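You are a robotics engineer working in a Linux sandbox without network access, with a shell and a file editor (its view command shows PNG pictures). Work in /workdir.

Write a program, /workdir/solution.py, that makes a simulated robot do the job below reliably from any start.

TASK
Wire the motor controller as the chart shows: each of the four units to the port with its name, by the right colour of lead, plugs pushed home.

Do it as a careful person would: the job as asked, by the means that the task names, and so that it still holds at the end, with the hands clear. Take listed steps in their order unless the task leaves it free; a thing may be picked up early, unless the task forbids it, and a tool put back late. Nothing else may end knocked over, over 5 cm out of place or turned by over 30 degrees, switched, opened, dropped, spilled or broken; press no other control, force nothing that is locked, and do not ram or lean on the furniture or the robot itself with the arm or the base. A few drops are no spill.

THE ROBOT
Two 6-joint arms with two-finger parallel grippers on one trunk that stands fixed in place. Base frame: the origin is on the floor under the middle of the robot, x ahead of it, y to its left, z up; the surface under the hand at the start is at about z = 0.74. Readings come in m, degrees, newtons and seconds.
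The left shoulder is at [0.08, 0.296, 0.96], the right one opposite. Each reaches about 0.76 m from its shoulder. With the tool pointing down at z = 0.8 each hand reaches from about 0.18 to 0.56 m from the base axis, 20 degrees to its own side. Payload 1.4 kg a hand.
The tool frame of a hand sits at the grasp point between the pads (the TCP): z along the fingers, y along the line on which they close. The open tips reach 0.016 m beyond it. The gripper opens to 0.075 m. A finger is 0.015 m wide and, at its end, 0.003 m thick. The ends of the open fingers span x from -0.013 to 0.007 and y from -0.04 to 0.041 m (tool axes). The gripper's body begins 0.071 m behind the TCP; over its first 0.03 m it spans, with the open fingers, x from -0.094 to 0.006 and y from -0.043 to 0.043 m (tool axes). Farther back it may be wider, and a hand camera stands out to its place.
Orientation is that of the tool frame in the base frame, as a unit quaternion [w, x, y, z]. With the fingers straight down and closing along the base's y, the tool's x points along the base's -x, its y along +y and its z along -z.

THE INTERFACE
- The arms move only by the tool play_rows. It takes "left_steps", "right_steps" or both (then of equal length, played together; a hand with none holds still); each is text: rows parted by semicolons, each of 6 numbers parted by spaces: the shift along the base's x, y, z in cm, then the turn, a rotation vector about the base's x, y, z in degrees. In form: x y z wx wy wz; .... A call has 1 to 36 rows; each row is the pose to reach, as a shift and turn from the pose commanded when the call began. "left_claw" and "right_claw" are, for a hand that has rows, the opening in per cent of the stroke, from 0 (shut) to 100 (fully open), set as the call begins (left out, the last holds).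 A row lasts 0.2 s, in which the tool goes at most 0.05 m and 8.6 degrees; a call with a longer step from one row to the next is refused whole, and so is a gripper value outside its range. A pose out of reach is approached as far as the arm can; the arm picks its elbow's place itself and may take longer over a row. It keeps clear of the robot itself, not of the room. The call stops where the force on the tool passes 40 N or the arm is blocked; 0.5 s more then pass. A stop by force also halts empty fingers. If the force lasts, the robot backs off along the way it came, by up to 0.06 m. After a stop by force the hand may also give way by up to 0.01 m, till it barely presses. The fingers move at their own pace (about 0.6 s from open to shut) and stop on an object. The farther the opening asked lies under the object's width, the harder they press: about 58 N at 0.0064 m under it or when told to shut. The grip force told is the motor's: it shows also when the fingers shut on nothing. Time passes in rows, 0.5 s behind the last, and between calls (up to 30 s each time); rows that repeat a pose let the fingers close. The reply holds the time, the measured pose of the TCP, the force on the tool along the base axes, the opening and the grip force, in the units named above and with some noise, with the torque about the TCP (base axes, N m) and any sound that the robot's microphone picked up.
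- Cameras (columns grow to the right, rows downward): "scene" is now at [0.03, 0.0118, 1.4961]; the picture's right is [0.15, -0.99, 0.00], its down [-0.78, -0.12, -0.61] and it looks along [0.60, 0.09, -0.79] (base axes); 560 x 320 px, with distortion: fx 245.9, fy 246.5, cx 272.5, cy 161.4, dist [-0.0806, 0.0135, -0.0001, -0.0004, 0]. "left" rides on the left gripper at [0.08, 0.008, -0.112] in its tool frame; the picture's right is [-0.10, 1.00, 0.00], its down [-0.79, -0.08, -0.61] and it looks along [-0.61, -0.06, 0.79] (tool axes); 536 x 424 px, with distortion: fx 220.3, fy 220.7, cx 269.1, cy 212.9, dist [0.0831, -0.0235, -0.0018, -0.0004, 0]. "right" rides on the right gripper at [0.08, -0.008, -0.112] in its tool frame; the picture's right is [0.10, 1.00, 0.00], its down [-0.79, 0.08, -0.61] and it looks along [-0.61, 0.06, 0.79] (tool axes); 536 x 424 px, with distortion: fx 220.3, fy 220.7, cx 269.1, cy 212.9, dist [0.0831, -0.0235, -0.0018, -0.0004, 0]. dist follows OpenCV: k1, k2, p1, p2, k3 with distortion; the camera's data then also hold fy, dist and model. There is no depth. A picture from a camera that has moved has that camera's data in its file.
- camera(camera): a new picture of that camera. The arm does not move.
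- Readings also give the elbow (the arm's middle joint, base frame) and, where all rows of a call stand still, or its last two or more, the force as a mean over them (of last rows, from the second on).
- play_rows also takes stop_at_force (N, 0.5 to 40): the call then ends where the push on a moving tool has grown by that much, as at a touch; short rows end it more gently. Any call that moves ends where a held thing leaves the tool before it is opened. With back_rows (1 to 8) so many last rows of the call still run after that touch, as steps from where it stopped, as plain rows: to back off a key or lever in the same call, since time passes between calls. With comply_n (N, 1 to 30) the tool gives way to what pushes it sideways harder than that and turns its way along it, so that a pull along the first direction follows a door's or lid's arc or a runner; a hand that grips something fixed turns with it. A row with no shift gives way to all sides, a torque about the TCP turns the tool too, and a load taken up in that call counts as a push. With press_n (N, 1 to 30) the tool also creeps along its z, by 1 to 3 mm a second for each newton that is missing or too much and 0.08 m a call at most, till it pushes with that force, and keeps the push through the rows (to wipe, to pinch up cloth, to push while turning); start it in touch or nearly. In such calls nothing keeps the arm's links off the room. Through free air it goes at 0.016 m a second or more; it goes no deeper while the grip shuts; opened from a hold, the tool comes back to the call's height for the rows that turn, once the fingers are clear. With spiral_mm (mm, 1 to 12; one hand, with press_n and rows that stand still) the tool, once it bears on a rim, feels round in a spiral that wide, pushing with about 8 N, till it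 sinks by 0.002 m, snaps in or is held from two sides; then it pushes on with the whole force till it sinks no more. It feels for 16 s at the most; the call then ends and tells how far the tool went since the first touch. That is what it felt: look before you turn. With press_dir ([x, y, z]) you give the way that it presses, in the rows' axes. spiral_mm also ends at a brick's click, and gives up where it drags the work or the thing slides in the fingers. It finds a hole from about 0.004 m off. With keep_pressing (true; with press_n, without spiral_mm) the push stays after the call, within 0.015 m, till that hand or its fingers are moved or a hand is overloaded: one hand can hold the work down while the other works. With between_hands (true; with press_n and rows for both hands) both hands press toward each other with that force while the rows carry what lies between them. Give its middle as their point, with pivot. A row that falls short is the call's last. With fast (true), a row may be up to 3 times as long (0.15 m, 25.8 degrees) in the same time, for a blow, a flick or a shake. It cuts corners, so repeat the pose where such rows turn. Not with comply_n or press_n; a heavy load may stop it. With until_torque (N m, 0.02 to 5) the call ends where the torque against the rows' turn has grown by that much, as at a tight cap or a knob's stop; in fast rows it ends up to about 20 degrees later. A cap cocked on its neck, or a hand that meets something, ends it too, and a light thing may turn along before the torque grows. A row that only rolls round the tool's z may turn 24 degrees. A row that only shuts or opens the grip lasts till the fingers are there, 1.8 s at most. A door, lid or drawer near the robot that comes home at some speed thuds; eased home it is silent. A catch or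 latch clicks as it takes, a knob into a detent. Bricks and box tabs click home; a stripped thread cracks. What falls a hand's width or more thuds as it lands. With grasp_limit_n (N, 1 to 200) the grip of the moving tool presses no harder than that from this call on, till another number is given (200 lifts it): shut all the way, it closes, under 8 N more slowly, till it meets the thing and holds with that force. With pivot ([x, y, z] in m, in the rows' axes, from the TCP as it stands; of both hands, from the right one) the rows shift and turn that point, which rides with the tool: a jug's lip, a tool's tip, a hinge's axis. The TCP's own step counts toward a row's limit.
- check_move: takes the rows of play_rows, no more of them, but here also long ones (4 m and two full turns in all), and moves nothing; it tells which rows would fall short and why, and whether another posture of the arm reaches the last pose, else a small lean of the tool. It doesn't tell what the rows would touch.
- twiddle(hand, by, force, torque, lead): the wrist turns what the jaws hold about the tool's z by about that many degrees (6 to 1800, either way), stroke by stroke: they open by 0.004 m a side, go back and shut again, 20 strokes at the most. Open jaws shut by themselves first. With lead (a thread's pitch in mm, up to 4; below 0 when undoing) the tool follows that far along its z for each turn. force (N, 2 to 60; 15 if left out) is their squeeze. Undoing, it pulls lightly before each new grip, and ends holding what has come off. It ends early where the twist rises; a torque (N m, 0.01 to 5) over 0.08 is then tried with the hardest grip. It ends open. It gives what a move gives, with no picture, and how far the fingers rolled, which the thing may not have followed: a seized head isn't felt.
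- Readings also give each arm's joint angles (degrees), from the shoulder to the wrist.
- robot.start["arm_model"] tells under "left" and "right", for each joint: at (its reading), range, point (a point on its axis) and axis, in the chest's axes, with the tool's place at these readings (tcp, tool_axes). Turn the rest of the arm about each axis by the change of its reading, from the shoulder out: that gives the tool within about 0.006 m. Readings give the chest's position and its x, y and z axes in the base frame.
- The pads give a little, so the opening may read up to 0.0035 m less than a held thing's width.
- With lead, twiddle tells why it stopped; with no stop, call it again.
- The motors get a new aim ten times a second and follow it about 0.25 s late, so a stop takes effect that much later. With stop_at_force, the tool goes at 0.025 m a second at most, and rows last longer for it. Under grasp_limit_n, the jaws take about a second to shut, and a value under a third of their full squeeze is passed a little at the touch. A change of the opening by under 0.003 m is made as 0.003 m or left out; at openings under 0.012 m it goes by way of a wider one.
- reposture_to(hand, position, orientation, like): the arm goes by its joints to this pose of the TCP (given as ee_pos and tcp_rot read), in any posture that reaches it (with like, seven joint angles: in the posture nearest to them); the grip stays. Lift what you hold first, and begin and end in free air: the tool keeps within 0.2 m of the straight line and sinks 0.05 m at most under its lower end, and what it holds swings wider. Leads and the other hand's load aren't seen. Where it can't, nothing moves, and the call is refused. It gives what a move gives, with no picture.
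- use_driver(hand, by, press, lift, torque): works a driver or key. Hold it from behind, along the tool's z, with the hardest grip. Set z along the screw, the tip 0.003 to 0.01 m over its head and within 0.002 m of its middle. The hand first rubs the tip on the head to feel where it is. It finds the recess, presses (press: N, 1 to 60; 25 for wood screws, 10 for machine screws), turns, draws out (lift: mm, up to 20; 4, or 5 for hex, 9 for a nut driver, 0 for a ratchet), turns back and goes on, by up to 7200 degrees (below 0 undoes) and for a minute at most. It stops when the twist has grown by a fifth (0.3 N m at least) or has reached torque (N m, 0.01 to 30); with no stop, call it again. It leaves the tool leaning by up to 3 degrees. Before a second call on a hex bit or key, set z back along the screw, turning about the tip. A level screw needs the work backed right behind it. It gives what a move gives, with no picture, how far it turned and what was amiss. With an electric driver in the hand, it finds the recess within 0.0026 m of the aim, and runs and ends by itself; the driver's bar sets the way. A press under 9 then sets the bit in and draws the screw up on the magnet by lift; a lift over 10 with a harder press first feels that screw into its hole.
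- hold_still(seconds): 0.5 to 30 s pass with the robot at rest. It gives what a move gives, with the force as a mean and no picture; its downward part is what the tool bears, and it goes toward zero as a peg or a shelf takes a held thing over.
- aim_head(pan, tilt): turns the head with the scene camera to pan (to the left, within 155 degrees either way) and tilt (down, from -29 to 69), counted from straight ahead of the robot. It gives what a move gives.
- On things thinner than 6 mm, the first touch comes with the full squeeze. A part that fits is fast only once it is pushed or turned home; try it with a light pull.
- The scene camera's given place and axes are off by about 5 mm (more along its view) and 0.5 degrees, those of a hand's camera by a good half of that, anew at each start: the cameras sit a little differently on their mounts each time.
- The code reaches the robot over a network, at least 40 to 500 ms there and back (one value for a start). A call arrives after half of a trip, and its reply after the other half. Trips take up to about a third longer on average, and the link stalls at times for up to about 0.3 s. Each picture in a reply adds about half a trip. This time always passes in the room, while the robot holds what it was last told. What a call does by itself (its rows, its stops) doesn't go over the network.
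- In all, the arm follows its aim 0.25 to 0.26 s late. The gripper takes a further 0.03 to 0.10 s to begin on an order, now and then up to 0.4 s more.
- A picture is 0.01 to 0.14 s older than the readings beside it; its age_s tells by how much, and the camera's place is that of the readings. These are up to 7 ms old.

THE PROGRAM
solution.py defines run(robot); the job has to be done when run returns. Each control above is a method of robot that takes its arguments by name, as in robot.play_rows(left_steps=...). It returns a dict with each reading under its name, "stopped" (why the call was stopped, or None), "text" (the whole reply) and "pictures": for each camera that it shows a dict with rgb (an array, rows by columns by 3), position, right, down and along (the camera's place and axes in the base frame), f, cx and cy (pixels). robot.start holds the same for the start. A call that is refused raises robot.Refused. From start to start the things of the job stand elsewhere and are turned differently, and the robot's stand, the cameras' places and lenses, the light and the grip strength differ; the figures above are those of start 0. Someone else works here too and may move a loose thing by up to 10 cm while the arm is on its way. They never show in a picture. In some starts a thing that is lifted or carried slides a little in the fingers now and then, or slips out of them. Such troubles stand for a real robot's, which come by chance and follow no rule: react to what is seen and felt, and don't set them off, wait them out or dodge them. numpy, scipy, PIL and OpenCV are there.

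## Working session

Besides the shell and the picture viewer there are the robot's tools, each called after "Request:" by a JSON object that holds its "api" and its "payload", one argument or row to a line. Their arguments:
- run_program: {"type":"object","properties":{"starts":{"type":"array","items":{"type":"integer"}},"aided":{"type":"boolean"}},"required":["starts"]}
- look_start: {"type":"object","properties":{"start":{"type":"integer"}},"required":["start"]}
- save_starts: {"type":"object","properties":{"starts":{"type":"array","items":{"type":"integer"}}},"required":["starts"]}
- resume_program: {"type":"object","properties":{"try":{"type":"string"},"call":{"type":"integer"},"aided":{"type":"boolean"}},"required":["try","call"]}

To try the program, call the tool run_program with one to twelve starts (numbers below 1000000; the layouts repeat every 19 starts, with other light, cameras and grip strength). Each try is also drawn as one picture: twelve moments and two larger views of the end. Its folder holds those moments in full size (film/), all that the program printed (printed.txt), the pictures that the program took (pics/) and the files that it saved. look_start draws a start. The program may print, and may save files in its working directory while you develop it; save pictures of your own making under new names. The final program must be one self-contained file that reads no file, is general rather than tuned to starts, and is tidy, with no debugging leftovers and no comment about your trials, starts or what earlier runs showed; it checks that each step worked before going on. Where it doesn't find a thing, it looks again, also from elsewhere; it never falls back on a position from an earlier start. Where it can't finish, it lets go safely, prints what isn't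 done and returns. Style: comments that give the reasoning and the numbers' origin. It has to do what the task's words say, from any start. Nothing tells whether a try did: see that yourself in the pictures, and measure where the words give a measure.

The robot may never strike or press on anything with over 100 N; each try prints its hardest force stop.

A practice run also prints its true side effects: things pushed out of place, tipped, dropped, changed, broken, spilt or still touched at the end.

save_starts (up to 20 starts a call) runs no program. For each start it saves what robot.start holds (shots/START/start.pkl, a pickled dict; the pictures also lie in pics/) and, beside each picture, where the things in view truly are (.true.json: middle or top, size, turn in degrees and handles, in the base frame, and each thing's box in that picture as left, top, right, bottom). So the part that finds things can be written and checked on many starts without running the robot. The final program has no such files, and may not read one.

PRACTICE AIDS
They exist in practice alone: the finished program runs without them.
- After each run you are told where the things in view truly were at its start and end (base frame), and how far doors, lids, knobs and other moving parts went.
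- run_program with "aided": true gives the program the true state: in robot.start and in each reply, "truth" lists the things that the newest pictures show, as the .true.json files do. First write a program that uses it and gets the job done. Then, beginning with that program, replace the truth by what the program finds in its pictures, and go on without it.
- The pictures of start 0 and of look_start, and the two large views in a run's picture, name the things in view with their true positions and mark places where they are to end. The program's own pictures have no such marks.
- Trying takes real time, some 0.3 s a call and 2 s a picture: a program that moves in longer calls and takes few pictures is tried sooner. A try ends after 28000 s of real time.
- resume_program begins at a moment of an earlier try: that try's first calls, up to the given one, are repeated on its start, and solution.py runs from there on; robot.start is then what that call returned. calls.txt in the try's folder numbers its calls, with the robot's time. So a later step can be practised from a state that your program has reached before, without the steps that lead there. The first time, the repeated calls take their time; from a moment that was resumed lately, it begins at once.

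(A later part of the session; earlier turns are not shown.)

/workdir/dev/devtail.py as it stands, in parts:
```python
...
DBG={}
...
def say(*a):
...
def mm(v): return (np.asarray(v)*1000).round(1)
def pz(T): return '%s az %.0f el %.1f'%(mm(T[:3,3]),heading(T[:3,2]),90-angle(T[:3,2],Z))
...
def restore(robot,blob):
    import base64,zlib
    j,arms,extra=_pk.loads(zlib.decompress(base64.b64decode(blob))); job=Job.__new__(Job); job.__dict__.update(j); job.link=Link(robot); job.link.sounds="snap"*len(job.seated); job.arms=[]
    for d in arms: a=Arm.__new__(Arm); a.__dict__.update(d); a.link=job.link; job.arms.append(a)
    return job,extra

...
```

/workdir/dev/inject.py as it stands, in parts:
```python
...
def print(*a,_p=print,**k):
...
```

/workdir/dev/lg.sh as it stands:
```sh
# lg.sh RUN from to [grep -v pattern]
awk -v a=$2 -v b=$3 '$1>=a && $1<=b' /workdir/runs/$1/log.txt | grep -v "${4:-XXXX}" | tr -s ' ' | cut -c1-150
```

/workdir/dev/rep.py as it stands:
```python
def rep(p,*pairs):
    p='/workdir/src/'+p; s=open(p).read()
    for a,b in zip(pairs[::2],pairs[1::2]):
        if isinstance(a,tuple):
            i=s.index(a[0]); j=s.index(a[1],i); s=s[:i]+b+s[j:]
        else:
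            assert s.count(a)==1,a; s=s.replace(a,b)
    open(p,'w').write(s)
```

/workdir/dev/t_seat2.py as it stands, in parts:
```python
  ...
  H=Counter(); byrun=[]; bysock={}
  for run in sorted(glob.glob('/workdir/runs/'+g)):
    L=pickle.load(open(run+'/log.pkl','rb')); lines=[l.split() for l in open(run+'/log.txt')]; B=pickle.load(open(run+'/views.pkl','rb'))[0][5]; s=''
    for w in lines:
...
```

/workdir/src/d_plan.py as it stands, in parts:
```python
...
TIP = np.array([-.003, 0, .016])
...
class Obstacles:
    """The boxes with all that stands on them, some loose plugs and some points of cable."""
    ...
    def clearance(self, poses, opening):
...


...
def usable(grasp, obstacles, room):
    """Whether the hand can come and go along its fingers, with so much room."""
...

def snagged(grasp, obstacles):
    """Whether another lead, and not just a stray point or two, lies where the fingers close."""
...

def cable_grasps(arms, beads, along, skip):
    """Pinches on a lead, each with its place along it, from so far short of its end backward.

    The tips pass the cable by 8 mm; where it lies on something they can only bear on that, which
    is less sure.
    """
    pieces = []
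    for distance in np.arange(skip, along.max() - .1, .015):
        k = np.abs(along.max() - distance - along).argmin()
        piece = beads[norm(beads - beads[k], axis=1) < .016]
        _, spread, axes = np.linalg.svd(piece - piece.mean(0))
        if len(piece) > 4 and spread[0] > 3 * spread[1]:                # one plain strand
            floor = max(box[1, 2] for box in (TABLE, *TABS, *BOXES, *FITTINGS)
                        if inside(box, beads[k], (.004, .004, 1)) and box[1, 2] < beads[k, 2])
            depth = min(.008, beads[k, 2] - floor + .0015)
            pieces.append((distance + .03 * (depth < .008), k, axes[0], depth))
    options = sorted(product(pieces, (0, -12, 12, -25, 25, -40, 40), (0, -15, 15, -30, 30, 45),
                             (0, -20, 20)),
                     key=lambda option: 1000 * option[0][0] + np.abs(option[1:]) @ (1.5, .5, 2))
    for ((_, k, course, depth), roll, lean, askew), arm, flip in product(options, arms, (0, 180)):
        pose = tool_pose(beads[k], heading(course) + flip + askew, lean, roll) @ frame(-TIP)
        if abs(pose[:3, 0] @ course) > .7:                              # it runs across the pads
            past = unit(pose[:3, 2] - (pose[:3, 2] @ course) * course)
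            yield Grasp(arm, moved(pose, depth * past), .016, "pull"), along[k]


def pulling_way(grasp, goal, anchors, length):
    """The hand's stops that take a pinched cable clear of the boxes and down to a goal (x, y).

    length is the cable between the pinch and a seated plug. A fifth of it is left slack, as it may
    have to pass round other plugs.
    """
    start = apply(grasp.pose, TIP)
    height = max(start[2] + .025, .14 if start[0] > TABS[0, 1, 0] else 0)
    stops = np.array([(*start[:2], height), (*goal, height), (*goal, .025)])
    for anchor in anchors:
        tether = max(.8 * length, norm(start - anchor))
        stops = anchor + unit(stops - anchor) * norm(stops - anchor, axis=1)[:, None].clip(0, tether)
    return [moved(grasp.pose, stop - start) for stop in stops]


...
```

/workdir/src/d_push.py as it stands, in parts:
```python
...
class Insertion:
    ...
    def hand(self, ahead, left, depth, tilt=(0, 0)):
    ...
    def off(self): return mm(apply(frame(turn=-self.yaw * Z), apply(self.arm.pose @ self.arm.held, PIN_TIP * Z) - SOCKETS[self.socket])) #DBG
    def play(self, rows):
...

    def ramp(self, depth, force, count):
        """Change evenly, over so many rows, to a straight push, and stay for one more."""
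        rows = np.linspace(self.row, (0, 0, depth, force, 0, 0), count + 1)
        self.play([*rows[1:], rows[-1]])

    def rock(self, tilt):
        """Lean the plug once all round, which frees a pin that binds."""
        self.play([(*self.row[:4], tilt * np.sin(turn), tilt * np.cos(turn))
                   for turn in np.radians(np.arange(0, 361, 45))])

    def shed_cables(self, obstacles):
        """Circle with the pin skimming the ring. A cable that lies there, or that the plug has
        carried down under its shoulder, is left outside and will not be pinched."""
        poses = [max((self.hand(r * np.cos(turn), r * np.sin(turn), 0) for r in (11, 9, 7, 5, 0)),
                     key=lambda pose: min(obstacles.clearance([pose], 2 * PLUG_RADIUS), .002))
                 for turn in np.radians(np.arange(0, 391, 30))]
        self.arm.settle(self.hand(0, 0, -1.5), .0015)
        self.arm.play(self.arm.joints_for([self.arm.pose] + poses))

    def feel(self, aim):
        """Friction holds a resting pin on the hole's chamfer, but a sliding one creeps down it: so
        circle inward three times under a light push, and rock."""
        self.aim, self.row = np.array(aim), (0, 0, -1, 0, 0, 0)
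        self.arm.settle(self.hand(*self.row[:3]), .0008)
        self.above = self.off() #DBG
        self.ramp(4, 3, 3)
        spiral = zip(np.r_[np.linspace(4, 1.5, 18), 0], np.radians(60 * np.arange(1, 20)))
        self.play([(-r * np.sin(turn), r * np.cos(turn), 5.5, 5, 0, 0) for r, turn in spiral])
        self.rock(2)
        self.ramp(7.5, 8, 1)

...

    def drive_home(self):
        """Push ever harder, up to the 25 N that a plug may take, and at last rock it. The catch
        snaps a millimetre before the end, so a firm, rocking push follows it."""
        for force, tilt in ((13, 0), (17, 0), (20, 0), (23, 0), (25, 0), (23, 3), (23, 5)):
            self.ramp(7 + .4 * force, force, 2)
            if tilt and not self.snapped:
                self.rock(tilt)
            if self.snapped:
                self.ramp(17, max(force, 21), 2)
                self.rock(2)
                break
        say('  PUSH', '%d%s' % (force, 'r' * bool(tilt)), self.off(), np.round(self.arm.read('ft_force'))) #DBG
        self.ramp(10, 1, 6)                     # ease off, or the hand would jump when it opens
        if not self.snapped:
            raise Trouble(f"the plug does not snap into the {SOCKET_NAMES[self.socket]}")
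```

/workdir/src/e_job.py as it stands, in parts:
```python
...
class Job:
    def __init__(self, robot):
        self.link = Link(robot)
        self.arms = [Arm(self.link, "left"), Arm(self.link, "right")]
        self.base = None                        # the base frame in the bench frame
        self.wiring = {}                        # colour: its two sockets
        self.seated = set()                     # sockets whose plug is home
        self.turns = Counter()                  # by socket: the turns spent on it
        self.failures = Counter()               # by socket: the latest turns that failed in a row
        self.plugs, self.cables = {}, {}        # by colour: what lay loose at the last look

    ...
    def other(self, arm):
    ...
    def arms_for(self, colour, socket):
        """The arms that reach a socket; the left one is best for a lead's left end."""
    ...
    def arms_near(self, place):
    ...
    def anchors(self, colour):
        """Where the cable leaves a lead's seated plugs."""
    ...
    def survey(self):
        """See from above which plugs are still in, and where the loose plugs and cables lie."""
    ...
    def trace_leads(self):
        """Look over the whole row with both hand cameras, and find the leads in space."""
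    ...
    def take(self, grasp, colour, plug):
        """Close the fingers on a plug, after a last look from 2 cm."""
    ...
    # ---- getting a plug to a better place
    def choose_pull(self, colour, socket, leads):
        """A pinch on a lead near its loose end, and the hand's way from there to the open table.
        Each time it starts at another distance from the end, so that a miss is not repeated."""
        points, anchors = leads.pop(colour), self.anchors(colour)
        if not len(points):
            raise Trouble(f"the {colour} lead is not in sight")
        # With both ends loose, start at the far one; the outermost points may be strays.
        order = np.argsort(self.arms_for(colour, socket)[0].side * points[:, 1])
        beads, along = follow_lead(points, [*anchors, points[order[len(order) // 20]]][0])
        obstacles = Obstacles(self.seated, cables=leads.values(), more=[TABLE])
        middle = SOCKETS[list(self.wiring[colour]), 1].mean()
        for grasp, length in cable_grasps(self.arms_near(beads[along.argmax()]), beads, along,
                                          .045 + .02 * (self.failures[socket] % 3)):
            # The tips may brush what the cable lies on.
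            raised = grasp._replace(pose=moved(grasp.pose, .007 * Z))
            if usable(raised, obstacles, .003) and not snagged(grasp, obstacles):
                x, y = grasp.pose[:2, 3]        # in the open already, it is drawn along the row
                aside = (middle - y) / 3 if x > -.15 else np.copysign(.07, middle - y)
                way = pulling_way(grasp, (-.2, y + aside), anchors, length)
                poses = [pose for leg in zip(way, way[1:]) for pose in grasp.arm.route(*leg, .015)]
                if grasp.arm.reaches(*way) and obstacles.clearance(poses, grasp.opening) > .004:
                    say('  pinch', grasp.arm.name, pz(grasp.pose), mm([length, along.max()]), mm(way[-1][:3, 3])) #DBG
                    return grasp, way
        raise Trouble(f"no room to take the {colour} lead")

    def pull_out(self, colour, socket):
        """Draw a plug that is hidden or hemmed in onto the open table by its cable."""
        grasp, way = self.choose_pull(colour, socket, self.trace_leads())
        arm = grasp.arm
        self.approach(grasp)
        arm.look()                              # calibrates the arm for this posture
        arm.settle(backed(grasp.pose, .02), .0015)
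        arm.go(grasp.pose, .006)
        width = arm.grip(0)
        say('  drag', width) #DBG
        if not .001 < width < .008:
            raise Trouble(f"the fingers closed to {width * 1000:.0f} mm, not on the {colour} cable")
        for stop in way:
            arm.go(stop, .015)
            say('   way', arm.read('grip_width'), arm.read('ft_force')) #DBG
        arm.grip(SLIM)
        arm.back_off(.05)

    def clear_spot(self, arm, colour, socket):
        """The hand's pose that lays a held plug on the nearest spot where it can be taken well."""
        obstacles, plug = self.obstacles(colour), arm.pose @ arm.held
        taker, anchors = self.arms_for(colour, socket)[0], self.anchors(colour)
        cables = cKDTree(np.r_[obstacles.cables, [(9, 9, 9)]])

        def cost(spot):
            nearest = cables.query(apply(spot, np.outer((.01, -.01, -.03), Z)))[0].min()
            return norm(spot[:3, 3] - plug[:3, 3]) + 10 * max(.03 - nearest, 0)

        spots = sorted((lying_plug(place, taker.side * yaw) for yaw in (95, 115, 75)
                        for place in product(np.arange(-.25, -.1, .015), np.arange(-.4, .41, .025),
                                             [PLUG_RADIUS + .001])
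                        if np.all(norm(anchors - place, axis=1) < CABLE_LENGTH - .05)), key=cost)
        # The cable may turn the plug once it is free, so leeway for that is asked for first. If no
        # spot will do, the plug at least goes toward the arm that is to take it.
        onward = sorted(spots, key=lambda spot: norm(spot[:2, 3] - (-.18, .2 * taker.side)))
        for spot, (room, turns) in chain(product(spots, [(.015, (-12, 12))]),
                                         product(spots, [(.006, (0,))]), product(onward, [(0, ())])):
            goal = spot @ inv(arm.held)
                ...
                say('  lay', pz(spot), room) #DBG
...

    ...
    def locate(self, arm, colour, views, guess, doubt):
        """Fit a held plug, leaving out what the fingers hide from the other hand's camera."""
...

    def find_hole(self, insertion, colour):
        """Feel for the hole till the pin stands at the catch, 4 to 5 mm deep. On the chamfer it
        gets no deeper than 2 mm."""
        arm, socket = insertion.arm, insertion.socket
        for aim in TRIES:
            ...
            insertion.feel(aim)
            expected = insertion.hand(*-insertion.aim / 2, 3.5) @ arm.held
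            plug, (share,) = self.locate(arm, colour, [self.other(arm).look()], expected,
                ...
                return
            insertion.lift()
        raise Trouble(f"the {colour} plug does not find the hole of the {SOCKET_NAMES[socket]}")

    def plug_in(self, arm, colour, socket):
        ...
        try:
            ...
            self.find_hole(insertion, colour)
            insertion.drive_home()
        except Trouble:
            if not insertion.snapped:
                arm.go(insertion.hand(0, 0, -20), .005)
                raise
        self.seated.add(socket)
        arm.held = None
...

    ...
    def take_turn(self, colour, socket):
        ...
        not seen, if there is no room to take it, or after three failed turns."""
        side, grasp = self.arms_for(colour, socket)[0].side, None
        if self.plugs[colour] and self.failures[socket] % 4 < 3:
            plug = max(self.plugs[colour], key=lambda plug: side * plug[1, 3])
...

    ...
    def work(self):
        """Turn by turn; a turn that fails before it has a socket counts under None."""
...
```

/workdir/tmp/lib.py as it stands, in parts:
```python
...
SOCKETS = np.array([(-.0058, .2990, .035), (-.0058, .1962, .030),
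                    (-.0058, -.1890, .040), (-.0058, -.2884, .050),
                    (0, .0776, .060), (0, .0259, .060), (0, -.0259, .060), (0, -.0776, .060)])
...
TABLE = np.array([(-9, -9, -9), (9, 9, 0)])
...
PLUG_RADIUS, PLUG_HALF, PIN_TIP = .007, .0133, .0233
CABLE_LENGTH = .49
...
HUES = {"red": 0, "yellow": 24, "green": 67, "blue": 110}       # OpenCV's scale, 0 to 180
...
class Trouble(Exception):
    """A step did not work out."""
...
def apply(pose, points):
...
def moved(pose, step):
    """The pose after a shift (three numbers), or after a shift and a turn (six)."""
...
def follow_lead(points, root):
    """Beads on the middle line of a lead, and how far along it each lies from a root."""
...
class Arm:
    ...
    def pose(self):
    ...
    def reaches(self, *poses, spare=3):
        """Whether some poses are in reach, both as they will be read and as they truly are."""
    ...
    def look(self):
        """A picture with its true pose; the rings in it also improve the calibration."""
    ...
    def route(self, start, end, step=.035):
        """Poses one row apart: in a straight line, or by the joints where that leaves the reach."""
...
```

```bash
cd /workdir/dev && python tr.py '033*' | cut -c1-220; cat > /tmp/ed.py <<'E'
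from rep import rep
rep('d_push.py',
('    def ramp(self','    def shed_cables'),'''    def ramp(self, depth, force, count):
        """Change evenly, over so many rows, to a straight push, and stay for one more. The wrist
        tips by 0.06 degrees a newton more than it reads, which the tilt takes back."""
        rows = np.linspace(self.row, (0, 0, depth, force, 0, -.06 * force), count + 1)
        self.play([*rows[1:], rows[-1]])

    def rock(self):
        """Lean the plug by two degrees once all round, which frees a pin that binds."""
        self.play([np.add(self.row, (0, 0, 0, 0, 2 * np.sin(turn), 2 * np.cos(turn)))
                   for turn in np.radians(np.arange(-180, 181, 45))] + [self.row] * 2)

''',
('    def drive_home','        if not self.snapped:\n            raise'),'''    def drive_home(self):
        """Push ever harder, up to the 25 N that a plug may take. The catch snaps 1.5 mm before the
        end, so a firm, rocking push follows it."""
        for force in (13, 17, 20, 23, 25):
            self.ramp(7 + .4 * force, force, 2)
            if self.snapped:
                self.ramp(17, max(force, 21), 2)
                self.rock()
                break
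        say('  PUSH', force, self.off(), np.round(self.arm.read('ft_force'))) #DBG
        self.ramp(10, 1, 6)                     # ease off, or the hand would jump when it opens
''',
'        self.rock(2)\n','        self.rock()\n')
rep('d_plan.py',
('def cable_grasps','        piece = beads['),'''def cable_grasps(arms, beads, along, lengths):
    """Pinches on a lead at some lengths along it, each with its length, the earlier ones preferred.

    The tips pass the cable by 8 mm; where it lies on something they can only bear on that, which
    is less sure.
    """
    pieces = []
    for rank, length in enumerate(lengths):
        k = np.abs(along - length).argmin()
''',
'pieces.append((distance + .03 * (depth < .008), k, axes[0], depth))','pieces.append((rank + 2 * (depth < .008), k, axes[0], depth))',
'1000 * option[0][0]','15 * option[0][0]',
('def pulling_way','    start = apply(grasp.pose, TIP)'),'''def pulling_way(grasp, goal, anchors, length):
    """The hand's stops that take a pinched cable clear of the boxes and down to a goal (x, y).

    length is the cable between the pinch and the first of the lead's seated plugs. A fifth is left
    slack to either side, as it may have to pass round other plugs.
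    """
''',
'''    for anchor in anchors:
        tether = max(.8 * length, norm(start - anchor))''','''    for anchor, cable in zip(anchors, (length, CABLE_LENGTH - length)):
        tether = max(.8 * cable, norm(start - anchor))''')
rep('e_job.py',
('    def choose_pull','        arm = grasp.arm\n        self.approach'),'''    def choose_pull(self, colour, leads, grasps, goal_for):
        """The first pinch that has room, and the hand's way from there to its goal."""
        obstacles = Obstacles(self.seated, more=[TABLE],
                              cables=[leads[other] for other in HUES if other != colour])
        for grasp, length in grasps:
            # The tips may brush what the cable lies on.
            raised = grasp._replace(pose=moved(grasp.pose, .007 * Z))
            if usable(raised, obstacles, .003) and not snagged(grasp, obstacles):
                way = pulling_way(grasp, goal_for(*grasp.pose[:2, 3]), self.anchors(colour), length)
                poses = [pose for leg in zip(way, way[1:]) for pose in grasp.arm.route(*leg, .015)]
                if grasp.arm.reaches(*way) and obstacles.clearance(poses, grasp.opening) > .004:
                    say('  pinch', grasp.arm.name, pz(grasp.pose), mm(length), mm(way[-1][:3, 3])) #DBG
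                    return grasp, way
        raise Trouble(f"no room to take the {colour} lead")

    def pull(self, colour, leads, grasps, goal_for):
        grasp, way = self.choose_pull(colour, leads, grasps, goal_for)
''',
'''    def clear_spot(self''','''    def pull_out(self, colour, socket):
        """Draw a plug that is hidden or hemmed in onto the open table by its cable. Each time the
        pinch is at another distance from the end, so that a miss is not repeated."""
        leads, middle = self.trace_leads(), SOCKETS[list(self.wiring[colour]), 1].mean()
        points = leads[colour]
        if not len(points):
            raise Trouble(f"the {colour} lead is not in sight")

        def goal_for(x, y):                     # in the open already, it is drawn along the row
            return -.2, y + ((middle - y) / 3 if x > -.15 else np.copysign(.07, middle - y))

        # With both ends loose, start at the far one; the outermost points may be strays.
        order = np.argsort(self.arms_for(colour, socket)[0].side * points[:, 1])
        beads, along = follow_lead(points, [*self.anchors(colour), points[order[len(order) // 20]]][0])
        lengths = np.arange(along.max() - .045 - .02 * (self.failures[socket] % 3), .1, -.015)
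        arms = self.arms_near(beads[along.argmax()])
        self.pull(colour, leads, cable_grasps(arms, beads, along, lengths), goal_for)

    def uncover(self, socket):
        """Lay a plugged-in cable that runs over a socket down before the boxes."""
        leads, place = self.trace_leads(), SOCKETS[socket] + .012 * Z
        for colour, points in leads.items():
            if len(self.anchors(colour)) and np.sum(norm(points - place, axis=1) < .02) > 5:
                beads, along = follow_lead(points, self.anchors(colour)[0])
                lengths = (along[norm(beads - place, axis=1).argmin()]
                           + sorted(np.arange(-.09, .1, .015), key=abs))
                grasps = cable_grasps(self.arms_near(place), beads, along, lengths)
                return self.pull(colour, leads, grasps, lambda x, y: (-.12, y))

    def clear_spot(self''',
('    def find_hole','        arm, socket = insertion.arm'),'''    def depth_seen(self, insertion, colour, expected):
        """How deep the other hand's camera sees the pin (mm), or None if it sees too little."""
        arm = insertion.arm
        guess = insertion.hand(*-insertion.aim / 2, expected) @ arm.held
        plug, (share,) = self.locate(arm, colour, [self.other(arm).look()], guess, (2, .1, 4, .1, .1))
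        depth = 1000 * (SOCKETS[insertion.socket, 2] - apply(plug, PIN_TIP * Z)[2])
        say('  depth', round(depth, 1), round(share, 2)) #DBG
        return depth if share > .4 and abs(depth - expected) < 5 else None

    def find_hole(self, insertion, colour):
        """Feel for the hole till the pin stands at the catch, 4 to 5 mm deep. On the chamfer it
        gets no deeper than 2 mm."""
''',
('            expected = insertion.hand(','                return\n            insertion.lift'),'''            seen = self.depth_seen(insertion, colour, 3.2)
            say('  tap', *aim, insertion.above, insertion.off(), 'sunk', seen) #DBG
            read = 1000 * (SOCKETS[socket, 2] - apply(arm.pose @ arm.held, PIN_TIP * Z)[2])
            felt = read - 2.5                   # at 8 N the joints bend that much past their readings
            if felt > 5 or (felt + (seen or felt)) / 2 > 3.5 or insertion.snapped:
''',
'''            insertion.drive_home()
        except Trouble:
            if not insertion.snapped:
''','''            insertion.drive_home()
            say('  HOME', self.depth_seen(insertion, colour, 9)); arm.look() #DBG
        except Trouble:
            if not insertion.snapped:
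                self.balked.add(socket)
''',
'''        self.plugs, self.cables = {}, {}''','''        self.balked = set()                     # sockets that would not take their plug
        self.plugs, self.cables = {}, {}''',
'''        side, grasp = self.arms_for(colour, socket)[0].side, None
''','''        if socket in self.balked:
            self.balked.remove(socket)
            return self.uncover(socket)
        side, grasp = self.arms_for(colour, socket)[0].side, None
''')
E
PYTHONPATH=. python /tmp/ed.py; sed -i 's/job=Job.__new__(Job); job.__dict__.update(j)/job=Job.__new__(Job); job.balked=set(); job.__dict__.update(j)/' devtail.py; cat > ../tmp/body.py <<'E'
job.turns.clear(); job.failures.clear(); job.survey(); job.uncover(7); job.turns[1]=7; DBG['turns']=8; job.work()
E
python mkres.py ../tmp/body.py 034_start50:297
```

```text
19 gp:t20 gu:L gu:!SLIP@136 gu:D gu:L gu:tt!BLOCKED@263L gu:t13 yp:t17 yu:t13 bp:t17 bu:t17 rp:t17 ru:t13 1119s
23 gp:t17 gu:!SLIP@113 gu:D gu:ttttt!NOHOLE@250L gu:t23r!NOSNAP@303L gu:L gu:!WIDTH@352 yp:t20 yu:L yu:t13 bu:t13 bp:!SLIP@507 bp:D bp:t23 rp:t13 ru:!SLIP@660 ru:D!WIDTH@721 ru:Lx2 ru:t13 gu:Lx12 2289s
25 gp:!SLIP@75 gu:t17 gp:D gp:t17 yp:!SLIP@227 yu:t13 yp:D yp:L yp:t17 bu:t13 bp:t17 rp:!SLIP@472 ru:t13 rp:D!WIDTH@567 rp:D rp:t13 1456s
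36 gp:!SLIP@74 gp:L gp:t13 gu:t13 yp:t13 yu:t13 bp:t13 bu:t13 rp:t17 ru:t13 972s
1494 lines
resume 034_start50 294
```

Request:
{"api": "resume_program", "payload": {
  "try": "034_start50",
  "call": 294,
  "aided": true
}}

```text
start 50: the program ran to its end; ended at 787 s after 98 calls; force stops 0; side effects: none; picture: runs/038_start50/film.png
truly, at the start (base frame, m): yellow lead middle [0.405, 0.047, 0.743]; yellow plug middle [0.4, 0.312, 0.747], turned 173.0 degrees; yellow plug middle [0.409, -0.217, 0.747], turned 9.0 degrees; red lead middle [0.299, -0.016, 0.743]; red plug middle [0.313, 0.249, 0.747], turned 169.0 degrees; red plug middle [0.286, -0.28, 0.747], turned 5.0 degrees; blue lead middle [0.351, 0.032, 0.743]; blue plug middle [0.356, 0.297, 0.747], turned 7.0 degrees; blue plug middle [0.347, -0.233, 0.747], turned 171.0 degrees; green lead middle [0.441, 0.04, 0.743]; green plug middle [0.441, 0.305, 0.747], turned 8.0 degrees; green plug middle [0.441, -0.225, 0.747], turned 8.0 degrees
truly, at the end (base frame, m): yellow lead middle [0.608, 0.177, 0.867]; yellow plug middle [0.527, 0.31, 0.79], turned -30.0 degrees; yellow plug middle [0.533, 0.036, 0.815], turned -152.0 degrees; red lead middle [0.299, -0.016, 0.743]; red plug middle [0.313, 0.249, 0.747], turned 169.0 degrees; red plug middle [0.286, -0.28, 0.747], turned 5.0 degrees; blue lead middle [0.47, 0.102, 0.804]; blue plug middle [0.356, 0.312, 0.748], turned 17.0 degrees; blue plug middle [0.533, -0.068, 0.815], turned -154.0 degrees; green lead middle [0.509, -0.067, 0.819]; green plug middle [0.533, -0.016, 0.815], turned -35.0 degrees; green plug middle [0.527, -0.18, 0.795], turned -77.0 degrees; wiring chart middle [0.739, 0.067, 0.873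], turned -97.0 degrees
```

```bash
cd /workdir/dev && python tr.py '038*'; sh lg.sh 038_start50 0 999 'look\|fit\|see\|near\|down\|held\|yaw\|grasp'
```

```text
50 bp:t13 163s
4 survey r(-250,-292,-92) r(-222,243,85) b(-188,-244,-95) b(-179,291,88) ev 2:0.51 6:0.52
4 SWEEP - 0 2 5 6
45 SWEPT
45 pinch right [ 7.4 -94.7 74.3] az 34 el -78.0 193.9 [-119. -100.8 41.7]
53 drag 0.0013
54 way 0.001 [-1.4, -1.2, -2.0]
55 way 0.001 [3.7, 1.9, 0.6]
56 way 0.0013 [0.6, -0.1, 2.6]
61 survey r(-250,-292,-92) r(-222,243,85) b(-188,-244,-96) b(-179,291,87) ev 2:0.50 6:0.54
61 == blue KEYS port
75 ring [[0.2, -0.0], [-0.1, -0.1]]
88 depth 5.4 0.88
88 tap 0.7 0 [-0.3 -0.9 0.2] [-2.6 -0.1 -7.2] sunk 5.400371423722919
89 ! play_rows None snap
91 PUSH 13 [ -8.6 0.3 -20.2] [ 4. 1. 15.]
93 depth 10.2 1.0
93 HOME 10.242738639634707
98 real s 163 cpu 13
```

```bash
cd /workdir/dev && cp ../tmp/final_v1.py ../solution.py; sh lg.sh 034_start22 195 326 'look\|near\|down\|held' | sed 's/ev .*//' | cut -c1-120; echo; sh lg.sh 033_start23 800 900 'look\|near\|down\|held' | sed 's/ev .*//' | cut -c1-120; echo;  sh lg.sh 034_start45 560 660 'look\|near\|down\|held' | sed 's/ev .*//' | cut -c1-120
```

```text
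196 ring [[0.1, -0.2], [0.1, 0.0]]
196 fit [-0. -1. -0.1] [-0.1 0. ] [0.74] TRUE [-12. 7. 0.] tilt 0
196 fit [ 0.4 -0.1 0.1] [ 0.1 -0. ] [0.76 1. ] TRUE [-12. 7. 0.] tilt 0
196 fit [-0.1 0.1 0.1] [ 0.1 -0.7] [0.74 1. ] TRUE [-12. 7. 0.] tilt 0
208 fit [-0.2 0. 1.8] [-0. -0.] [0.5] TRUE [-12. 7. 0.] tilt 1
208 tap 0.7 0 [0.3 0.3 0.4] [-2. 1.4 -7.4] sunk 5.3
210 ! play_rows None snap
212 PUSH 17 [ -8.1 -1.5 -20.5] [-1. -0. 18.]
220 survey r(-235,-220,-88) r(-218,307,84) y(-73,152,103) b(-111,-318,-83) b(-174,198,104) 
220 == yellow LAMP unit
222 see [-71.1 154.1 7.1] az 105 el -0.1 [1.]
223 grasp left move [-71.4 155.3 18.3] az -75 el -75.0
228 lay [-115. 175. 8.] az 75 el 0.0 0.015
239 survey r(-235,-220,-89) r(-218,307,85) y(-120,188,120) b(-110,-312,-93) b(-173,200,118) 
239 == yellow LAMP unit
242 see [-117.3 188. 7. ] az 120 el 0.0 [0.74]
243 grasp left move [-118.7 190.6 18. ] az -60 el -90.0
247 lay [-190. 150. 8.] az 95 el 0.0 0.015
256 survey r(-235,-220,-89) r(-218,307,84) y(-191,149,141) b(-110,-312,-94) b(-173,199,117) 
256 == yellow LAMP unit
258 see [-189.3 149.5 7. ] az 140 el 0.0 [0.74]
259 grasp left move [-191.6 151.4 18. ] az -40 el -90.0
264 lay [-190. 150. 8.] az 95 el 0.0 0.015
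275 survey r(-218,307,85) r(-235,-220,-89) y(-188,148,139) b(-110,-312,-92) b(-173,202,116) 
275 == yellow LAMP unit
277 see [-185.8 148. 7.1] az 141 el -0.0 [0.56]
278 grasp left move [-188.2 149.9 18.1] az -39 el -90.0
283 lay [-190. 150. 8.] az 95 el 0.0 0.015
294 survey r(-235,-220,-89) r(-218,307,85) y(-190,147,140) b(-110,-312,-94) b(-173,202,116) 
294 == yellow LAMP unit
296 see [-188.2 147.4 7. ] az 138 el -0.0 [0.6]
297 grasp left move [-190.4 149.4 18. ] az -42 el -90.0
301 lay [-190. 150. 8.] az 95 el 0.0 0.015
312 survey r(-218,307,85) r(-235,-220,-89) y(-190,148,137) b(-110,-312,-93) b(-173,202,116) 
312 == yellow LAMP unit
314 see [-188.3 148.1 7.1] az 133 el -0.1 [0.83]
315 grasp left plug [-186.8 143. 17.7] az 109 el -60.0
324 ! play_rows None thud
324 DROP 100
324 TROUBLE injected: it leaves

801 fit [ 0.2 -0. 0.8] [0. 0.] [0.74] TRUE [-9. 1. 0.] tilt 3
801 tap 0.7 0 [ 0.4 -0.1 1.5] [-2.5 0.9 -8. ] sunk 4.3
802 ! play_rows None snap
804 PUSH 13 [ -9.3 2.6 -22.2] [ 2. 2. 18.]
812 survey g(-106,119,67) 
812 == green WHEEL unit
814 see [-105.9 114.2 7. ] az 69 el 0.0 [0.86]
815 grasp left move [-104.8 117. 18. ] az -111 el -90.0
820 lay [-115. 125. 8.] az -95 el 0.0 0
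831 survey g(-127,121,-97) 
831 == green WHEEL unit
833 see [-127.3 116.5 6.9] az -95 el -0.0 [0.79]
834 grasp left move [-127.5 113.5 17.9] az 85 el -90.0
838 lay [-130. 125. 8.] az -95 el 0.0 0
847 survey g(-136,127,-103) 
847 == green WHEEL unit
849 see [-135.2 123.1 6.9] az -99 el -0.0 [0.77]
850 grasp left move [-135.6 120.1 17.9] az 81 el -90.0
855 lay [-130. 125. 8.] az -95 el 0.0 0
864 survey g(-136,123,-104) 
864 == green WHEEL unit
866 see [-135.1 119.4 6.9] az -97 el -0.0 [0.77]
867 grasp left move [-135.4 116.4 17.9] az 83 el -90.0
872 lay [-130. 125. 8.] az -95 el 0.0 0
881 survey g(-136,122,-102) 
881 == green WHEEL unit
883 see [-135.4 116.3 6.9] az -96 el -0.0 [0.77]
884 grasp left move [-135.7 113.3 17.9] az 84 el -90.0
888 lay [-130. 125. 8.] az -95 el 0.0 0
897 survey g(-137,123,-100) 
897 == green WHEEL unit
899 see [-136.7 119.5 6.9] az -97 el -0.0 [0.76]
900 grasp left move [-137.1 116.6 17.9] az 83 el -90.0

566 survey r(-244,291,85) r(-250,-242,-92) g(-88,-66,-135) b(-127,398,40) b(-99,12,-122) 
566 == blue KEYS unit
568 see [-125.7 395. 6.9] az 39 el -0.0 [1.]
569 grasp left move [-128. 393.1 17.9] az 39 el -90.0
576 lay [-130. 375. 8.] az 75 el 0.0 0.015
587 survey r(-245,292,83) r(-250,-242,-92) g(-87,-66,-135) b(-128,383,44) b(-99,12,-119) 
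587 == blue KEYS unit
589 see [-127.2 379.5 6.9] az 43 el 0.0 [1.]
590 grasp left move [-129.4 377.5 17.9] az 43 el -90.0
596 lay [-130. 375. 8.] az 75 el 0.0 0.015
607 survey r(-245,292,84) r(-250,-242,-92) g(-87,-66,-134) b(-98,11,-119) b(-128,382,43) 
607 == blue KEYS unit
609 see [-127.1 379.8 7. ] az 43 el -0.0 [1.]
610 grasp left move [-129.3 377.8 18. ] az 43 el -90.0
615 lay [-130. 375. 8.] az 75 el 0.0 0.015
626 survey r(-246,292,83) r(-250,-242,-92) g(-87,-66,-135) b(-98,11,-117) b(-131,380,43) 
626 == blue KEYS unit
628 see [-129.5 377.7 7. ] az 42 el -0.0 [1.]
629 grasp left move [-131.7 375.7 18. ] az 42 el -90.0
633 lay [-130. 375. 8.] az 75 el 0.0 0.015
644 survey r(-245,292,85) r(-250,-242,-93) g(-87,-66,-136) b(-97,11,-118) b(-130,382,43) 
644 == blue KEYS unit
646 see [-128.3 378.4 7. ] az 42 el -0.0 [1.]
647 grasp left move [-130.5 376.4 18. ] az 42 el -90.0
651 lay [-130. 375. 8.] az 75 el 0.0 0.015
660 survey r(-245,292,83) r(-250,-242,-92) g(-87,-65,-137) b(-97,11,-117) b(-129,381,42) 
660 == blue KEYS unit
```

```bash
cd /workdir/dev && cat > bad.py <<'E'
# bad.py GLOB : the turns that ended in trouble after a plug grasp
import sys,glob,re
for run in sorted(glob.glob('/workdir/runs/'+sys.argv[1])):
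    for turn in open(run+'/log.txt').read().split(' == ')[1:]:
        if ('TROUBLE' in turn and 'injected' not in turn or turn.count(' tap ')>1) and ' yaw ' in turn:
            L=[re.sub(' +',' ',l) for l in turn.splitlines()]
            g=lambda k:[l for l in L if ' %s '%k in l]
            print(run[-11:],L[0],'|',g('see')[-1],'|',g('grasp')[-1].split(']')[1],'|',g('near')[-1].split()[-1],g('down')[-1].split('down')[1],g('held')[-1].split()[2])
            for l in g('fit')[:3]: print('     ',l[:90])
            print('     ',[l.split('sunk')[1][:5] for l in g('tap')],[l[:70] for l in g('TROUBLE')])
E
python bad.py '03[234]*'
```

```text
032_start41 red PEDAL port | 308 see [-217.1 306.9 7.1] az 89 el -0.1 [1.] |  az 89 el -58.0 | 0.81  [-0.5 0.4 0.5] 0.0132
      320 fit [-0. 0.3 -0.5] [-0.3 0. ] [0.81] TRUE [-9. -2. 0.] tilt 0
      320 fit [1.6 0.1 0.1] [-0.1 -0. ] [0.83 0.79] TRUE [-11. -1. 0.] tilt 0
      332 fit [-0.9 -0. 0.2] [ 0. -0.] [1.] TRUE [-11. -1. -0.] tilt 1
      [' 3.7'] ['337 TROUBLE stopped in row 3 (left hand): the arm was blocked; the com']
033_start19 green WHEEL unit | 220 see [-241.8 -221.7 7.1] az -67 el -0.0 [1.] |  az -67 el -58.0 | 0.83  [-0.6 1.6 0.2] 0.0132
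      232 fit [-0. 0.1 3.4] [ 0.2 -0. ] [0.79] TRUE [ 8. -9. -0.] tilt 11
      232 fit [-3.4 0.1 -0.3] [-0. -0.] [0.81 0.47] TRUE [11. -8. -0.] tilt 11
      245 fit [-1.1 0. -1.6] [-0. -0.] [0.7] TRUE [10. -8. -0.] tilt 21
      [' 1.9', ' 3.2'] ['263 TROUBLE stopped in row 3 (right hand): the arm was blocked; the co']
033_start23 green WHEEL unit | 177 see [-199.1 -243.1 7. ] az 152 el -0.0 [0.79] |  az 138 el -60.0 | 0.79  [-0.6 -0.6 2.2] 0.0137
      195 fit [-0. -1.6 -1.6] [ 1. -0.] [0.79] TRUE [-11. -1. 0.] tilt 10
      195 fit [-4.3 0.1 0.3] [ 0.2 -0. ] [0.76 0.65] TRUE [-7. 0. 1.] tilt 10
      205 fit [-1.7 0. -2. ] [ 0. -0.] [0.38] TRUE [-7. 0. 0.] tilt 10
      [' 1.5', ' 1.2', ' -0.1', ' 0.1', ' 0.9'] ['250 TROUBLE the green plug does not find the hole of the WHEEL unit']
033_start23 green WHEEL unit | 271 see [-158.6 -322.1 7. ] az -52 el -0.0 [1.] |  az -64 el -57.1 | 0.69  [0.1 0.6 0.7] 0.0139
      282 fit [ 0. -2.1 0.8] [-0.6 0. ] [0.69] TRUE [-14. -2. 2.] tilt 38
      282 fit [-6.2 0.3 -0.7] [-0. 0.] [0.64 0.25] TRUE [-8. -0. 1.] tilt 38
      292 fit [-6.4 0. -0.4] [-0. -0.] [0.29] TRUE [-13. -1. -4.] tilt 36
      [' 3.1'] ['303 TROUBLE the plug does not snap into the WHEEL unit']
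034_start22 green WHEEL unit | 139 see [-208.5 -185.2 7. ] az -132 el -0.1 [1.] |  az -117 el -60.0 | 0.81  [-0.2 0.2 1.5] 0.0135
      152 fit [-0. -1.8 0.2] [-0.4 0. ] [0.71] TRUE [-12. 5. 1.] tilt 1
      152 fit [ 3.5 -0. -1.4] [0.1 0. ] [0.67 1. ] TRUE [-16. 4. -0.] tilt 1
      152 fit [ 0.1 -0. -0. ] [0.1 0.8] [0.64 1. ] TRUE [-16. 4. -0.] tilt 1
      [' 2.4', ' 3.6'] []
034_start29 green WHEEL unit | 175 see [-163.7 -260. 7.1] az -68 el -0.0 [0.93] |  az -92 el -60.0 | 0.88  [-0.5 1.1 1. ] 0.0134
      188 fit [-0. -0.1 -0.1] [-0.2 -0. ] [0.63] TRUE [-7. -4. 2.] tilt 22
      188 fit [-0.9 0.1 -0.1] [-0. -0.] [0.67 0.43] TRUE [-6. -3. 2.] tilt 22
      188 fit [ 1.1 -0.2 -0.6] [-0. -9.2] [0.86 0.38] TRUE [-8. -4. 2.] tilt 22
      [' 0.7'] ['207 TROUBLE stopped in row 3 (right hand): the force on the tool passe']
034_start30 blue KEYS unit | 322 see [-139.8 371.9 7.1] az 115 el -0.1 [1.] |  az 103 el -57.1 | 0.92  [-1.7 -0.2 -0. ] 0.0134
      336 fit [ 0. 1.2 -0.5] [ 0.2 -0. ] [0.83] TRUE [ 2. -18. 1.] tilt 1
      336 fit [3.3 0.3 0.3] [ 0.2 -0. ] [0.83 0.68] TRUE [ -1. -17. 1.] tilt 1
      336 fit [-0. 0. 0.3] [ 0.1 -2.4] [0.86 0.73] TRUE [ -1. -17. 1.] tilt 1
      [' 3.3', ' 5.6'] []
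034_start43 green WHEEL port | 189 see [-178.1 45.9 7. ] az -54 el -0.1 [1.] |  az -40 el -60.0 | 0.81  [-0.8 1.2 0.1] 0.0143
      200 fit [-0. -1. 0.] [-0.4 -0. ] [0.31] TRUE [-1. 8. -9.] tilt 3
      200 fit [-1.3 0.1 9.4] [-0.1 -0. ] [0.79 0.38] TRUE [-0. 9. 0.] tilt 3
      200 fit [ 1.9 -0.1 0. ] [ -0.2 -12.7] [0.77 0.45] TRUE [-2. 8. 1.] tilt 3
      [] ['200 TROUBLE the green plug is not where the fingers took it']
034_start43 green WHEEL unit | 292 see [-156.1 -226.1 7.1] az -81 el -0.1 [0.67] |  az -81 el -58.0 | 0.5  [-0.8 1.3 0.6] 0.0147
      303 fit [-0. -1.3 -1.8] [-0.3 -0. ] [0.62] TRUE [-6. 7. 1.] tilt 1
      303 fit [-5.9 0.3 -0.3] [-0.1 -0. ] [0.81 0.69] TRUE [0. 9. 1.] tilt 1
      303 fit [ 0.7 -0. 0.5] [-0.2 -4.8] [0.81 0.85] TRUE [-1. 8. 2.] tilt 1
      [' 1.0', ' 0.3', ' 2.3', ' 1.4', ' -0.4'] ['353 TROUBLE the green plug does not find the hole of the WHEEL unit']
034_start43 red PEDAL port | 748 see [-155.7 93. 7. ] az 66 el -0.0 [1.] |  az 66 el -58.0 | 0.98  [1.9 1.9 5.5] 0.0132
      760 fit [ 0. -0.7 -5.6] [-0.1 0. ] [0.19] TRUE [ 1. 8. -20.] tilt 6
      760 fit [-3.6 -0.4 -5.8] [ 0. -0.] [0.07 0.5 ] TRUE [ 4. 6. -25.] tilt 6
      760 fit [-0.6 3.5 -8.6] [-0.1 -8.6] [0.12 0.6 ] TRUE [ 6. 8. -34.] tilt 6
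      [] ['760 TROUBLE the red plug is not where the fingers took it']
034_start43 red PEDAL port | 840 see [-130.2 123. 7.1] az 72 el 0.0 [0.81] |  az 58 el -60.0 | 0.81  [ 0.8 -0.2 0.7] 0.0132
      852 fit [-0. -0.3 5.5] [0.5 0. ] [0.86] TRUE [0. 9. 0.] tilt 10
      852 fit [-2.8 -0.1 0.1] [ 0.2 -0. ] [0.79 0.67] TRUE [3. 8. 0.] tilt 10
      852 fit [ 1.4 0.1 -0.2] [ 0.2 -8.8] [0.91 0.64] TRUE [2. 8. 0.] tilt 10
      [' 3.1'] ['871 TROUBLE stopped in row 3 (left hand): the arm was blocked; the com']
034_start43 green WHEEL port | 908 see [-111.9 196.1 7. ] az 101 el -0.1 [0.95] |  az 105 el -60.0 | 0.81  [-0.6 -1.5 0.4] 0.0147
      920 fit [-0. 1.1 -0.6] [ 0.7 -0. ] [0.19] TRUE [ -3. 9. -12.] tilt 12
      920 fit [-1.7 -0.1 1.2] [0.1 0. ] [0.14 0.39] TRUE [ -2. 8. -11.] tilt 12
      920 fit [-1.5 -0. 0.2] [0.1 9.6] [0.14 0.6 ] TRUE [ -0. 8. -10.] tilt 12
      [] ['920 TROUBLE the green plug is not where the fingers took it']
034_start43 red PEDAL port | 1074 see [-85.5 79.4 7.1] az -14 el -0.1 [0.67] |  az -14 el -58.0 | 0.52  [-0. -0.5 0.8] 0.0132
      1086 fit [-0. -1.4 7.9] [-0.1 -0. ] [0.81] TRUE [-1. 7. -0.] tilt 17
      1086 fit [-5.2 0. -0.3] [-0.1 -0. ] [0.71 0.39] TRUE [ 3. 10. -0.] tilt 17
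      1086 fit [ 0.8 -0. 0.9] [-0.1 -8. ] [0.86 0.72] TRUE [2. 9. 0.] tilt 17
      [] ['1086 TROUBLE the red plug is not where the fingers took it']
034_start45 green WHEEL unit | 247 see [-113.1 -294.7 7. ] az -101 el -0.0 [0.92] |  az -91 el -58.0 | 0.98  [-0.1 1.6 0.4] 0.0134
      261 fit [-0. -1.1 1.8] [-0.3 0. ] [0.88] TRUE [-1. -7. 2.] tilt 29
      261 fit [-3.3 0.2 -0.1] [-0.2 0. ] [0.88 0.29] TRUE [ 2. -6. 2.] tilt 29
      261 fit [-2.6 0.1 -1.1] [ 0.3 31.2] [0.97 0.71] TRUE [ 5. -5. 1.] tilt 29
      [' 9.3'] ['283 TROUBLE the plug does not snap into the WHEEL unit']
034_start45 green WHEEL unit | 303 see [-101.6 -235.3 7. ] az -85 el -0.0 [0.92] |  az -85 el -58.0 | 1.0  [-1.2 0.5 1. ] 0.0134
      317 fit [-0. -0.8 2.7] [-0.6 0. ] [0.9] TRUE [-2. -6. 2.] tilt 28
      317 fit [-1.9 0.1 0. ] [-0.2 0. ] [0.9 0.27] TRUE [ 0. -6. 2.] tilt 28
      317 fit [-1.8 0.1 -1. ] [-0. 13.4] [1. 0.23] TRUE [ 2. -5. 1.] tilt 28
      [' -5.4'] ['338 TROUBLE the plug does not snap into the WHEEL unit']
034_start45 green WHEEL unit | 1061 see [-218. -82.6 7. ] az -117 el -0.0 [0.9] |  az -82 el -57.7 | 0.95  [ 2.3 -1. 0.6] 0.0137
      1072 fit [-0. -1.3 0.1] [-1. -0.] [1.] TRUE [-1. -6. 2.] tilt 27
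      1072 fit [-0.9 0.1 0.1] [-0.3 -0. ] [1. 0.23] TRUE [-0. -6. 2.] tilt 27
      1072 fit [ 0.1 -0. -0. ] [-0.2 -1. ] [1. 0.31] TRUE [-0. -6. 2.] tilt 27
      [' 5.7'] ['1090 TROUBLE stopped in row 3 (right hand): the arm was blocked; the c']
034_start45 green WHEEL unit | 1110 see [-109.8 -202. 7. ] az -102 el 0.0 [0.88] |  az -92 el -58.0 | 0.83  [-1. -1.7 1.8] 0.014
      1123 fit [-0. -0.7 -1.6] [0.2 0. ] [0.86] TRUE [-3. -7. 3.] tilt 33
      1123 fit [ 1.1 0. -0.1] [ 0.1 -0. ] [0.81 0.2 ] TRUE [-4. -7. 3.] tilt 33
      1123 fit [ 2.1 -0.1 -0.7] [ -0. -19.5] [0.6 0.59] TRUE [-6. -8. 2.] tilt 33
      [' -2.9'] ['1146 TROUBLE the plug does not snap into the WHEEL unit']
034_start46 blue KEYS unit | 413 see [-118.7 201.7 7.1] az 54 el -0.1 [0.97] |  az 54 el -58.0 | 0.87  [0.5 0.5 1. ] 0.0154
      424 fit [-0. 0.4 6.8] [0.2 0. ] [0.33] TRUE [ 1. -13. -9.] tilt 13
      424 fit [-2.4 0. 1. ] [ 0.2 -0. ] [0.29 0.35] TRUE [ 3. -13. -8.] tilt 13
      424 fit [-0.3 -0.4 9.1] [ 0.6 -12.5] [0.45 0.97] TRUE [ 3. -13. 1.] tilt 13
      [] ['424 TROUBLE the blue plug is not where the fingers took it']
034_start46 blue KEYS unit | 528 see [-168.5 256.4 7.1] az 95 el -0.1 [0.77] |  az 95 el -58.0 | 0.52  [ 0.4 -1.1 0.9] 0.015
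      540 fit [-0. 0.6 7.6] [ 0.4 -0. ] [0.57] TRUE [ 1. -14. -0.] tilt 7
      540 fit [-2.8 0.2 -0.3] [-0. -0.] [0.64 0.65] TRUE [ 4. -14. -0.] tilt 7
      540 fit [0.7 0.6 0.8] [-0.2 -8.1] [0.6 0.82] TRUE [ 3. -13. 0.] tilt 7
      [] ['540 TROUBLE the blue plug is not where the fingers took it']
034_start46 blue KEYS unit | 558 see [-123.1 198.5 7.1] az 94 el -0.1 [1.] |  az 94 el -58.0 | 0.9  [ 0.2 -0.7 0.9] 0.0147
      572 fit [-0. -0.2 -0. ] [ 0.1 -0. ] [0.21] TRUE [ 2. -14. -14.] tilt 9
      572 fit [-2.3 -0.3 14.4] [ 0.5 -0. ] [0.77 0.54] TRUE [ 4. -14. -0.] tilt 9
      572 fit [ 0.1 -0.1 0.8] [ 0.4 -10.6] [0.62 0.96] TRUE [ 3. -14. 1.] tilt 9
      [] ['572 TROUBLE the blue plug is not where the fingers took it']
034_start46 blue KEYS unit | 607 see [-116.8 203.9 7.1] az 84 el -0.0 [1.] |  az 84 el -58.0 | 0.9  [ 0.7 -0.3 2.4] 0.014
      623 fit [-0. 0. 8.3] [1.3 0. ] [0.29] TRUE [ 2. -13. -8.] tilt 15
      623 fit [-1.5 -0.6 8.5] [ 0.7 -0. ] [0.4 0.6] TRUE [ 3. -14. 0.] tilt 15
      623 fit [-0.2 -0.2 0.4] [ 0.6 -11.2] [0.31 0.89] TRUE [ 3. -14. 1.] tilt 15
      [] ['623 TROUBLE the blue plug is not where the fingers took it']
034_start46 blue KEYS unit | 675 see [-113.2 250.2 7.2] az 61 el -0.1 [1.] |  az 61 el -58.0 | 0.82  [0.5 0.1 1.6] 0.0136
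      691 fit [-0. 0.3 9.8] [1.1 0. ] [0.19] TRUE [ 2. -12. -8.] tilt 16
      691 fit [-2.6 -0.6 7. ] [ 0.6 -0. ] [0.48 0.68] TRUE [ 4. -14. -1.] tilt 16
      691 fit [ 0.4 -0. 0.2] [ 0.5 -7.6] [0.31 0.86] TRUE [ 3. -13. -0.] tilt 16
      [] ['691 TROUBLE the blue plug is not where the fingers took it']
034_start46 blue KEYS unit | 708 see [-116. 206.4 7.1] az 65 el -0.1 [0.9] |  az 65 el -58.0 | 0.69  [-0.8 -1. 0.7] 0.0147
      720 fit [-0. 0.1 1.6] [-0.4 -0. ] [0.6] TRUE [ 3. -14. 1.] tilt 1
      720 fit [-0.9 0. 0.1] [-0.1 -0. ] [0.6 0.81] TRUE [ 4. -14. 1.] tilt 1
      720 fit [ 0.4 -0. 0.5] [-0.1 -4.7] [0.64 1. ] TRUE [ 3. -14. 1.] tilt 1
      [' 7.1'] ['736 TROUBLE stopped in row 1 (left hand): the arm was blocked; the com']
034_start46 blue KEYS unit | 772 see [-113.9 191.7 7.1] az 52 el -0.0 [0.97] |  az 52 el -58.0 | 0.79  [ 0.2 -0.1 1.1] 0.0147
      784 fit [-0. 0.5 0. ] [ 0.2 -0. ] [0.19] TRUE [ 3. -14. -13.] tilt 2
      784 fit [-1.9 0.1 13.7] [-0.1 -0. ] [0.72 0.89] TRUE [ 4. -14. 0.] tilt 2
      784 fit [ 0.1 -0. 0.1] [-0.1 -0.9] [0.72 0.89] TRUE [ 4. -14. 0.] tilt 2
      [] ['784 TROUBLE the blue plug is not where the fingers took it']
034_start50 blue KEYS port | 299 see [-184.7 -241.7 7.1] az -97 el -0.1 [1.] |  az -97 el -58.0 | 0.79  [-0.4 -0.4 0.5] 0.0132
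      311 fit [-0. -0.6 0.5] [ 0.1 -0. ] [0.86] TRUE [-3. 3. 1.] tilt 1
      311 fit [-0.9 -0. 0.1] [-0. -0.] [0.83 0.67] TRUE [-2. 3. 1.] tilt 1
      311 fit [ 0.2 -0. 0.2] [ 0. -2.2] [0.81 0.83] TRUE [-2. 3. 1.] tilt 1
      [' 6.0'] ['333 TROUBLE the plug does not snap into the KEYS port']
034_start50 blue KEYS port | 371 see [-113.3 -172.5 7.1] az -99 el -0.1 [0.64] |  az -86 el -57.1 | 0.5  [-1.4 -1.7 1.1] 0.0149
      384 fit [-0. 0.1 1. ] [-0.1 -0. ] [0.64] TRUE [-3. 3. 0.] tilt 1
      384 fit [-1.4 -0.1 0. ] [ 0.2 -0. ] [0.79 0.58] TRUE [-2. 3. 1.] tilt 1
      384 fit [-0.3 -0. 0.3] [ 0.2 -2.3] [0.79 0.8 ] TRUE [-2. 3. 1.] tilt 1
      [' 5.3'] ['405 TROUBLE the plug does not snap into the KEYS port']
034_start50 blue KEYS port | 725 see [-116. -201.2 7.1] az -96 el -0.1 [0.87] |  az -96 el -58.0 | 0.79  [0.9 1. 2.2] 0.0142
      738 fit [-0. -0.1 -2.1] [-0.1 0. ] [0.81] TRUE [-4. 2. 1.] tilt 1
      738 fit [ 7.4 -0.2 0.6] [-0.2 -0. ] [0.69 0.58] TRUE [-11. -1. 1.] tilt 1
      738 fit [-0. 0. 0.2] [-0.1 -1.5] [0.71 0.58] TRUE [-11. -1. 1.] tilt 1
      [' 5.9'] ['761 TROUBLE stopped in row 3 (right hand): the force on the tool passe']
```

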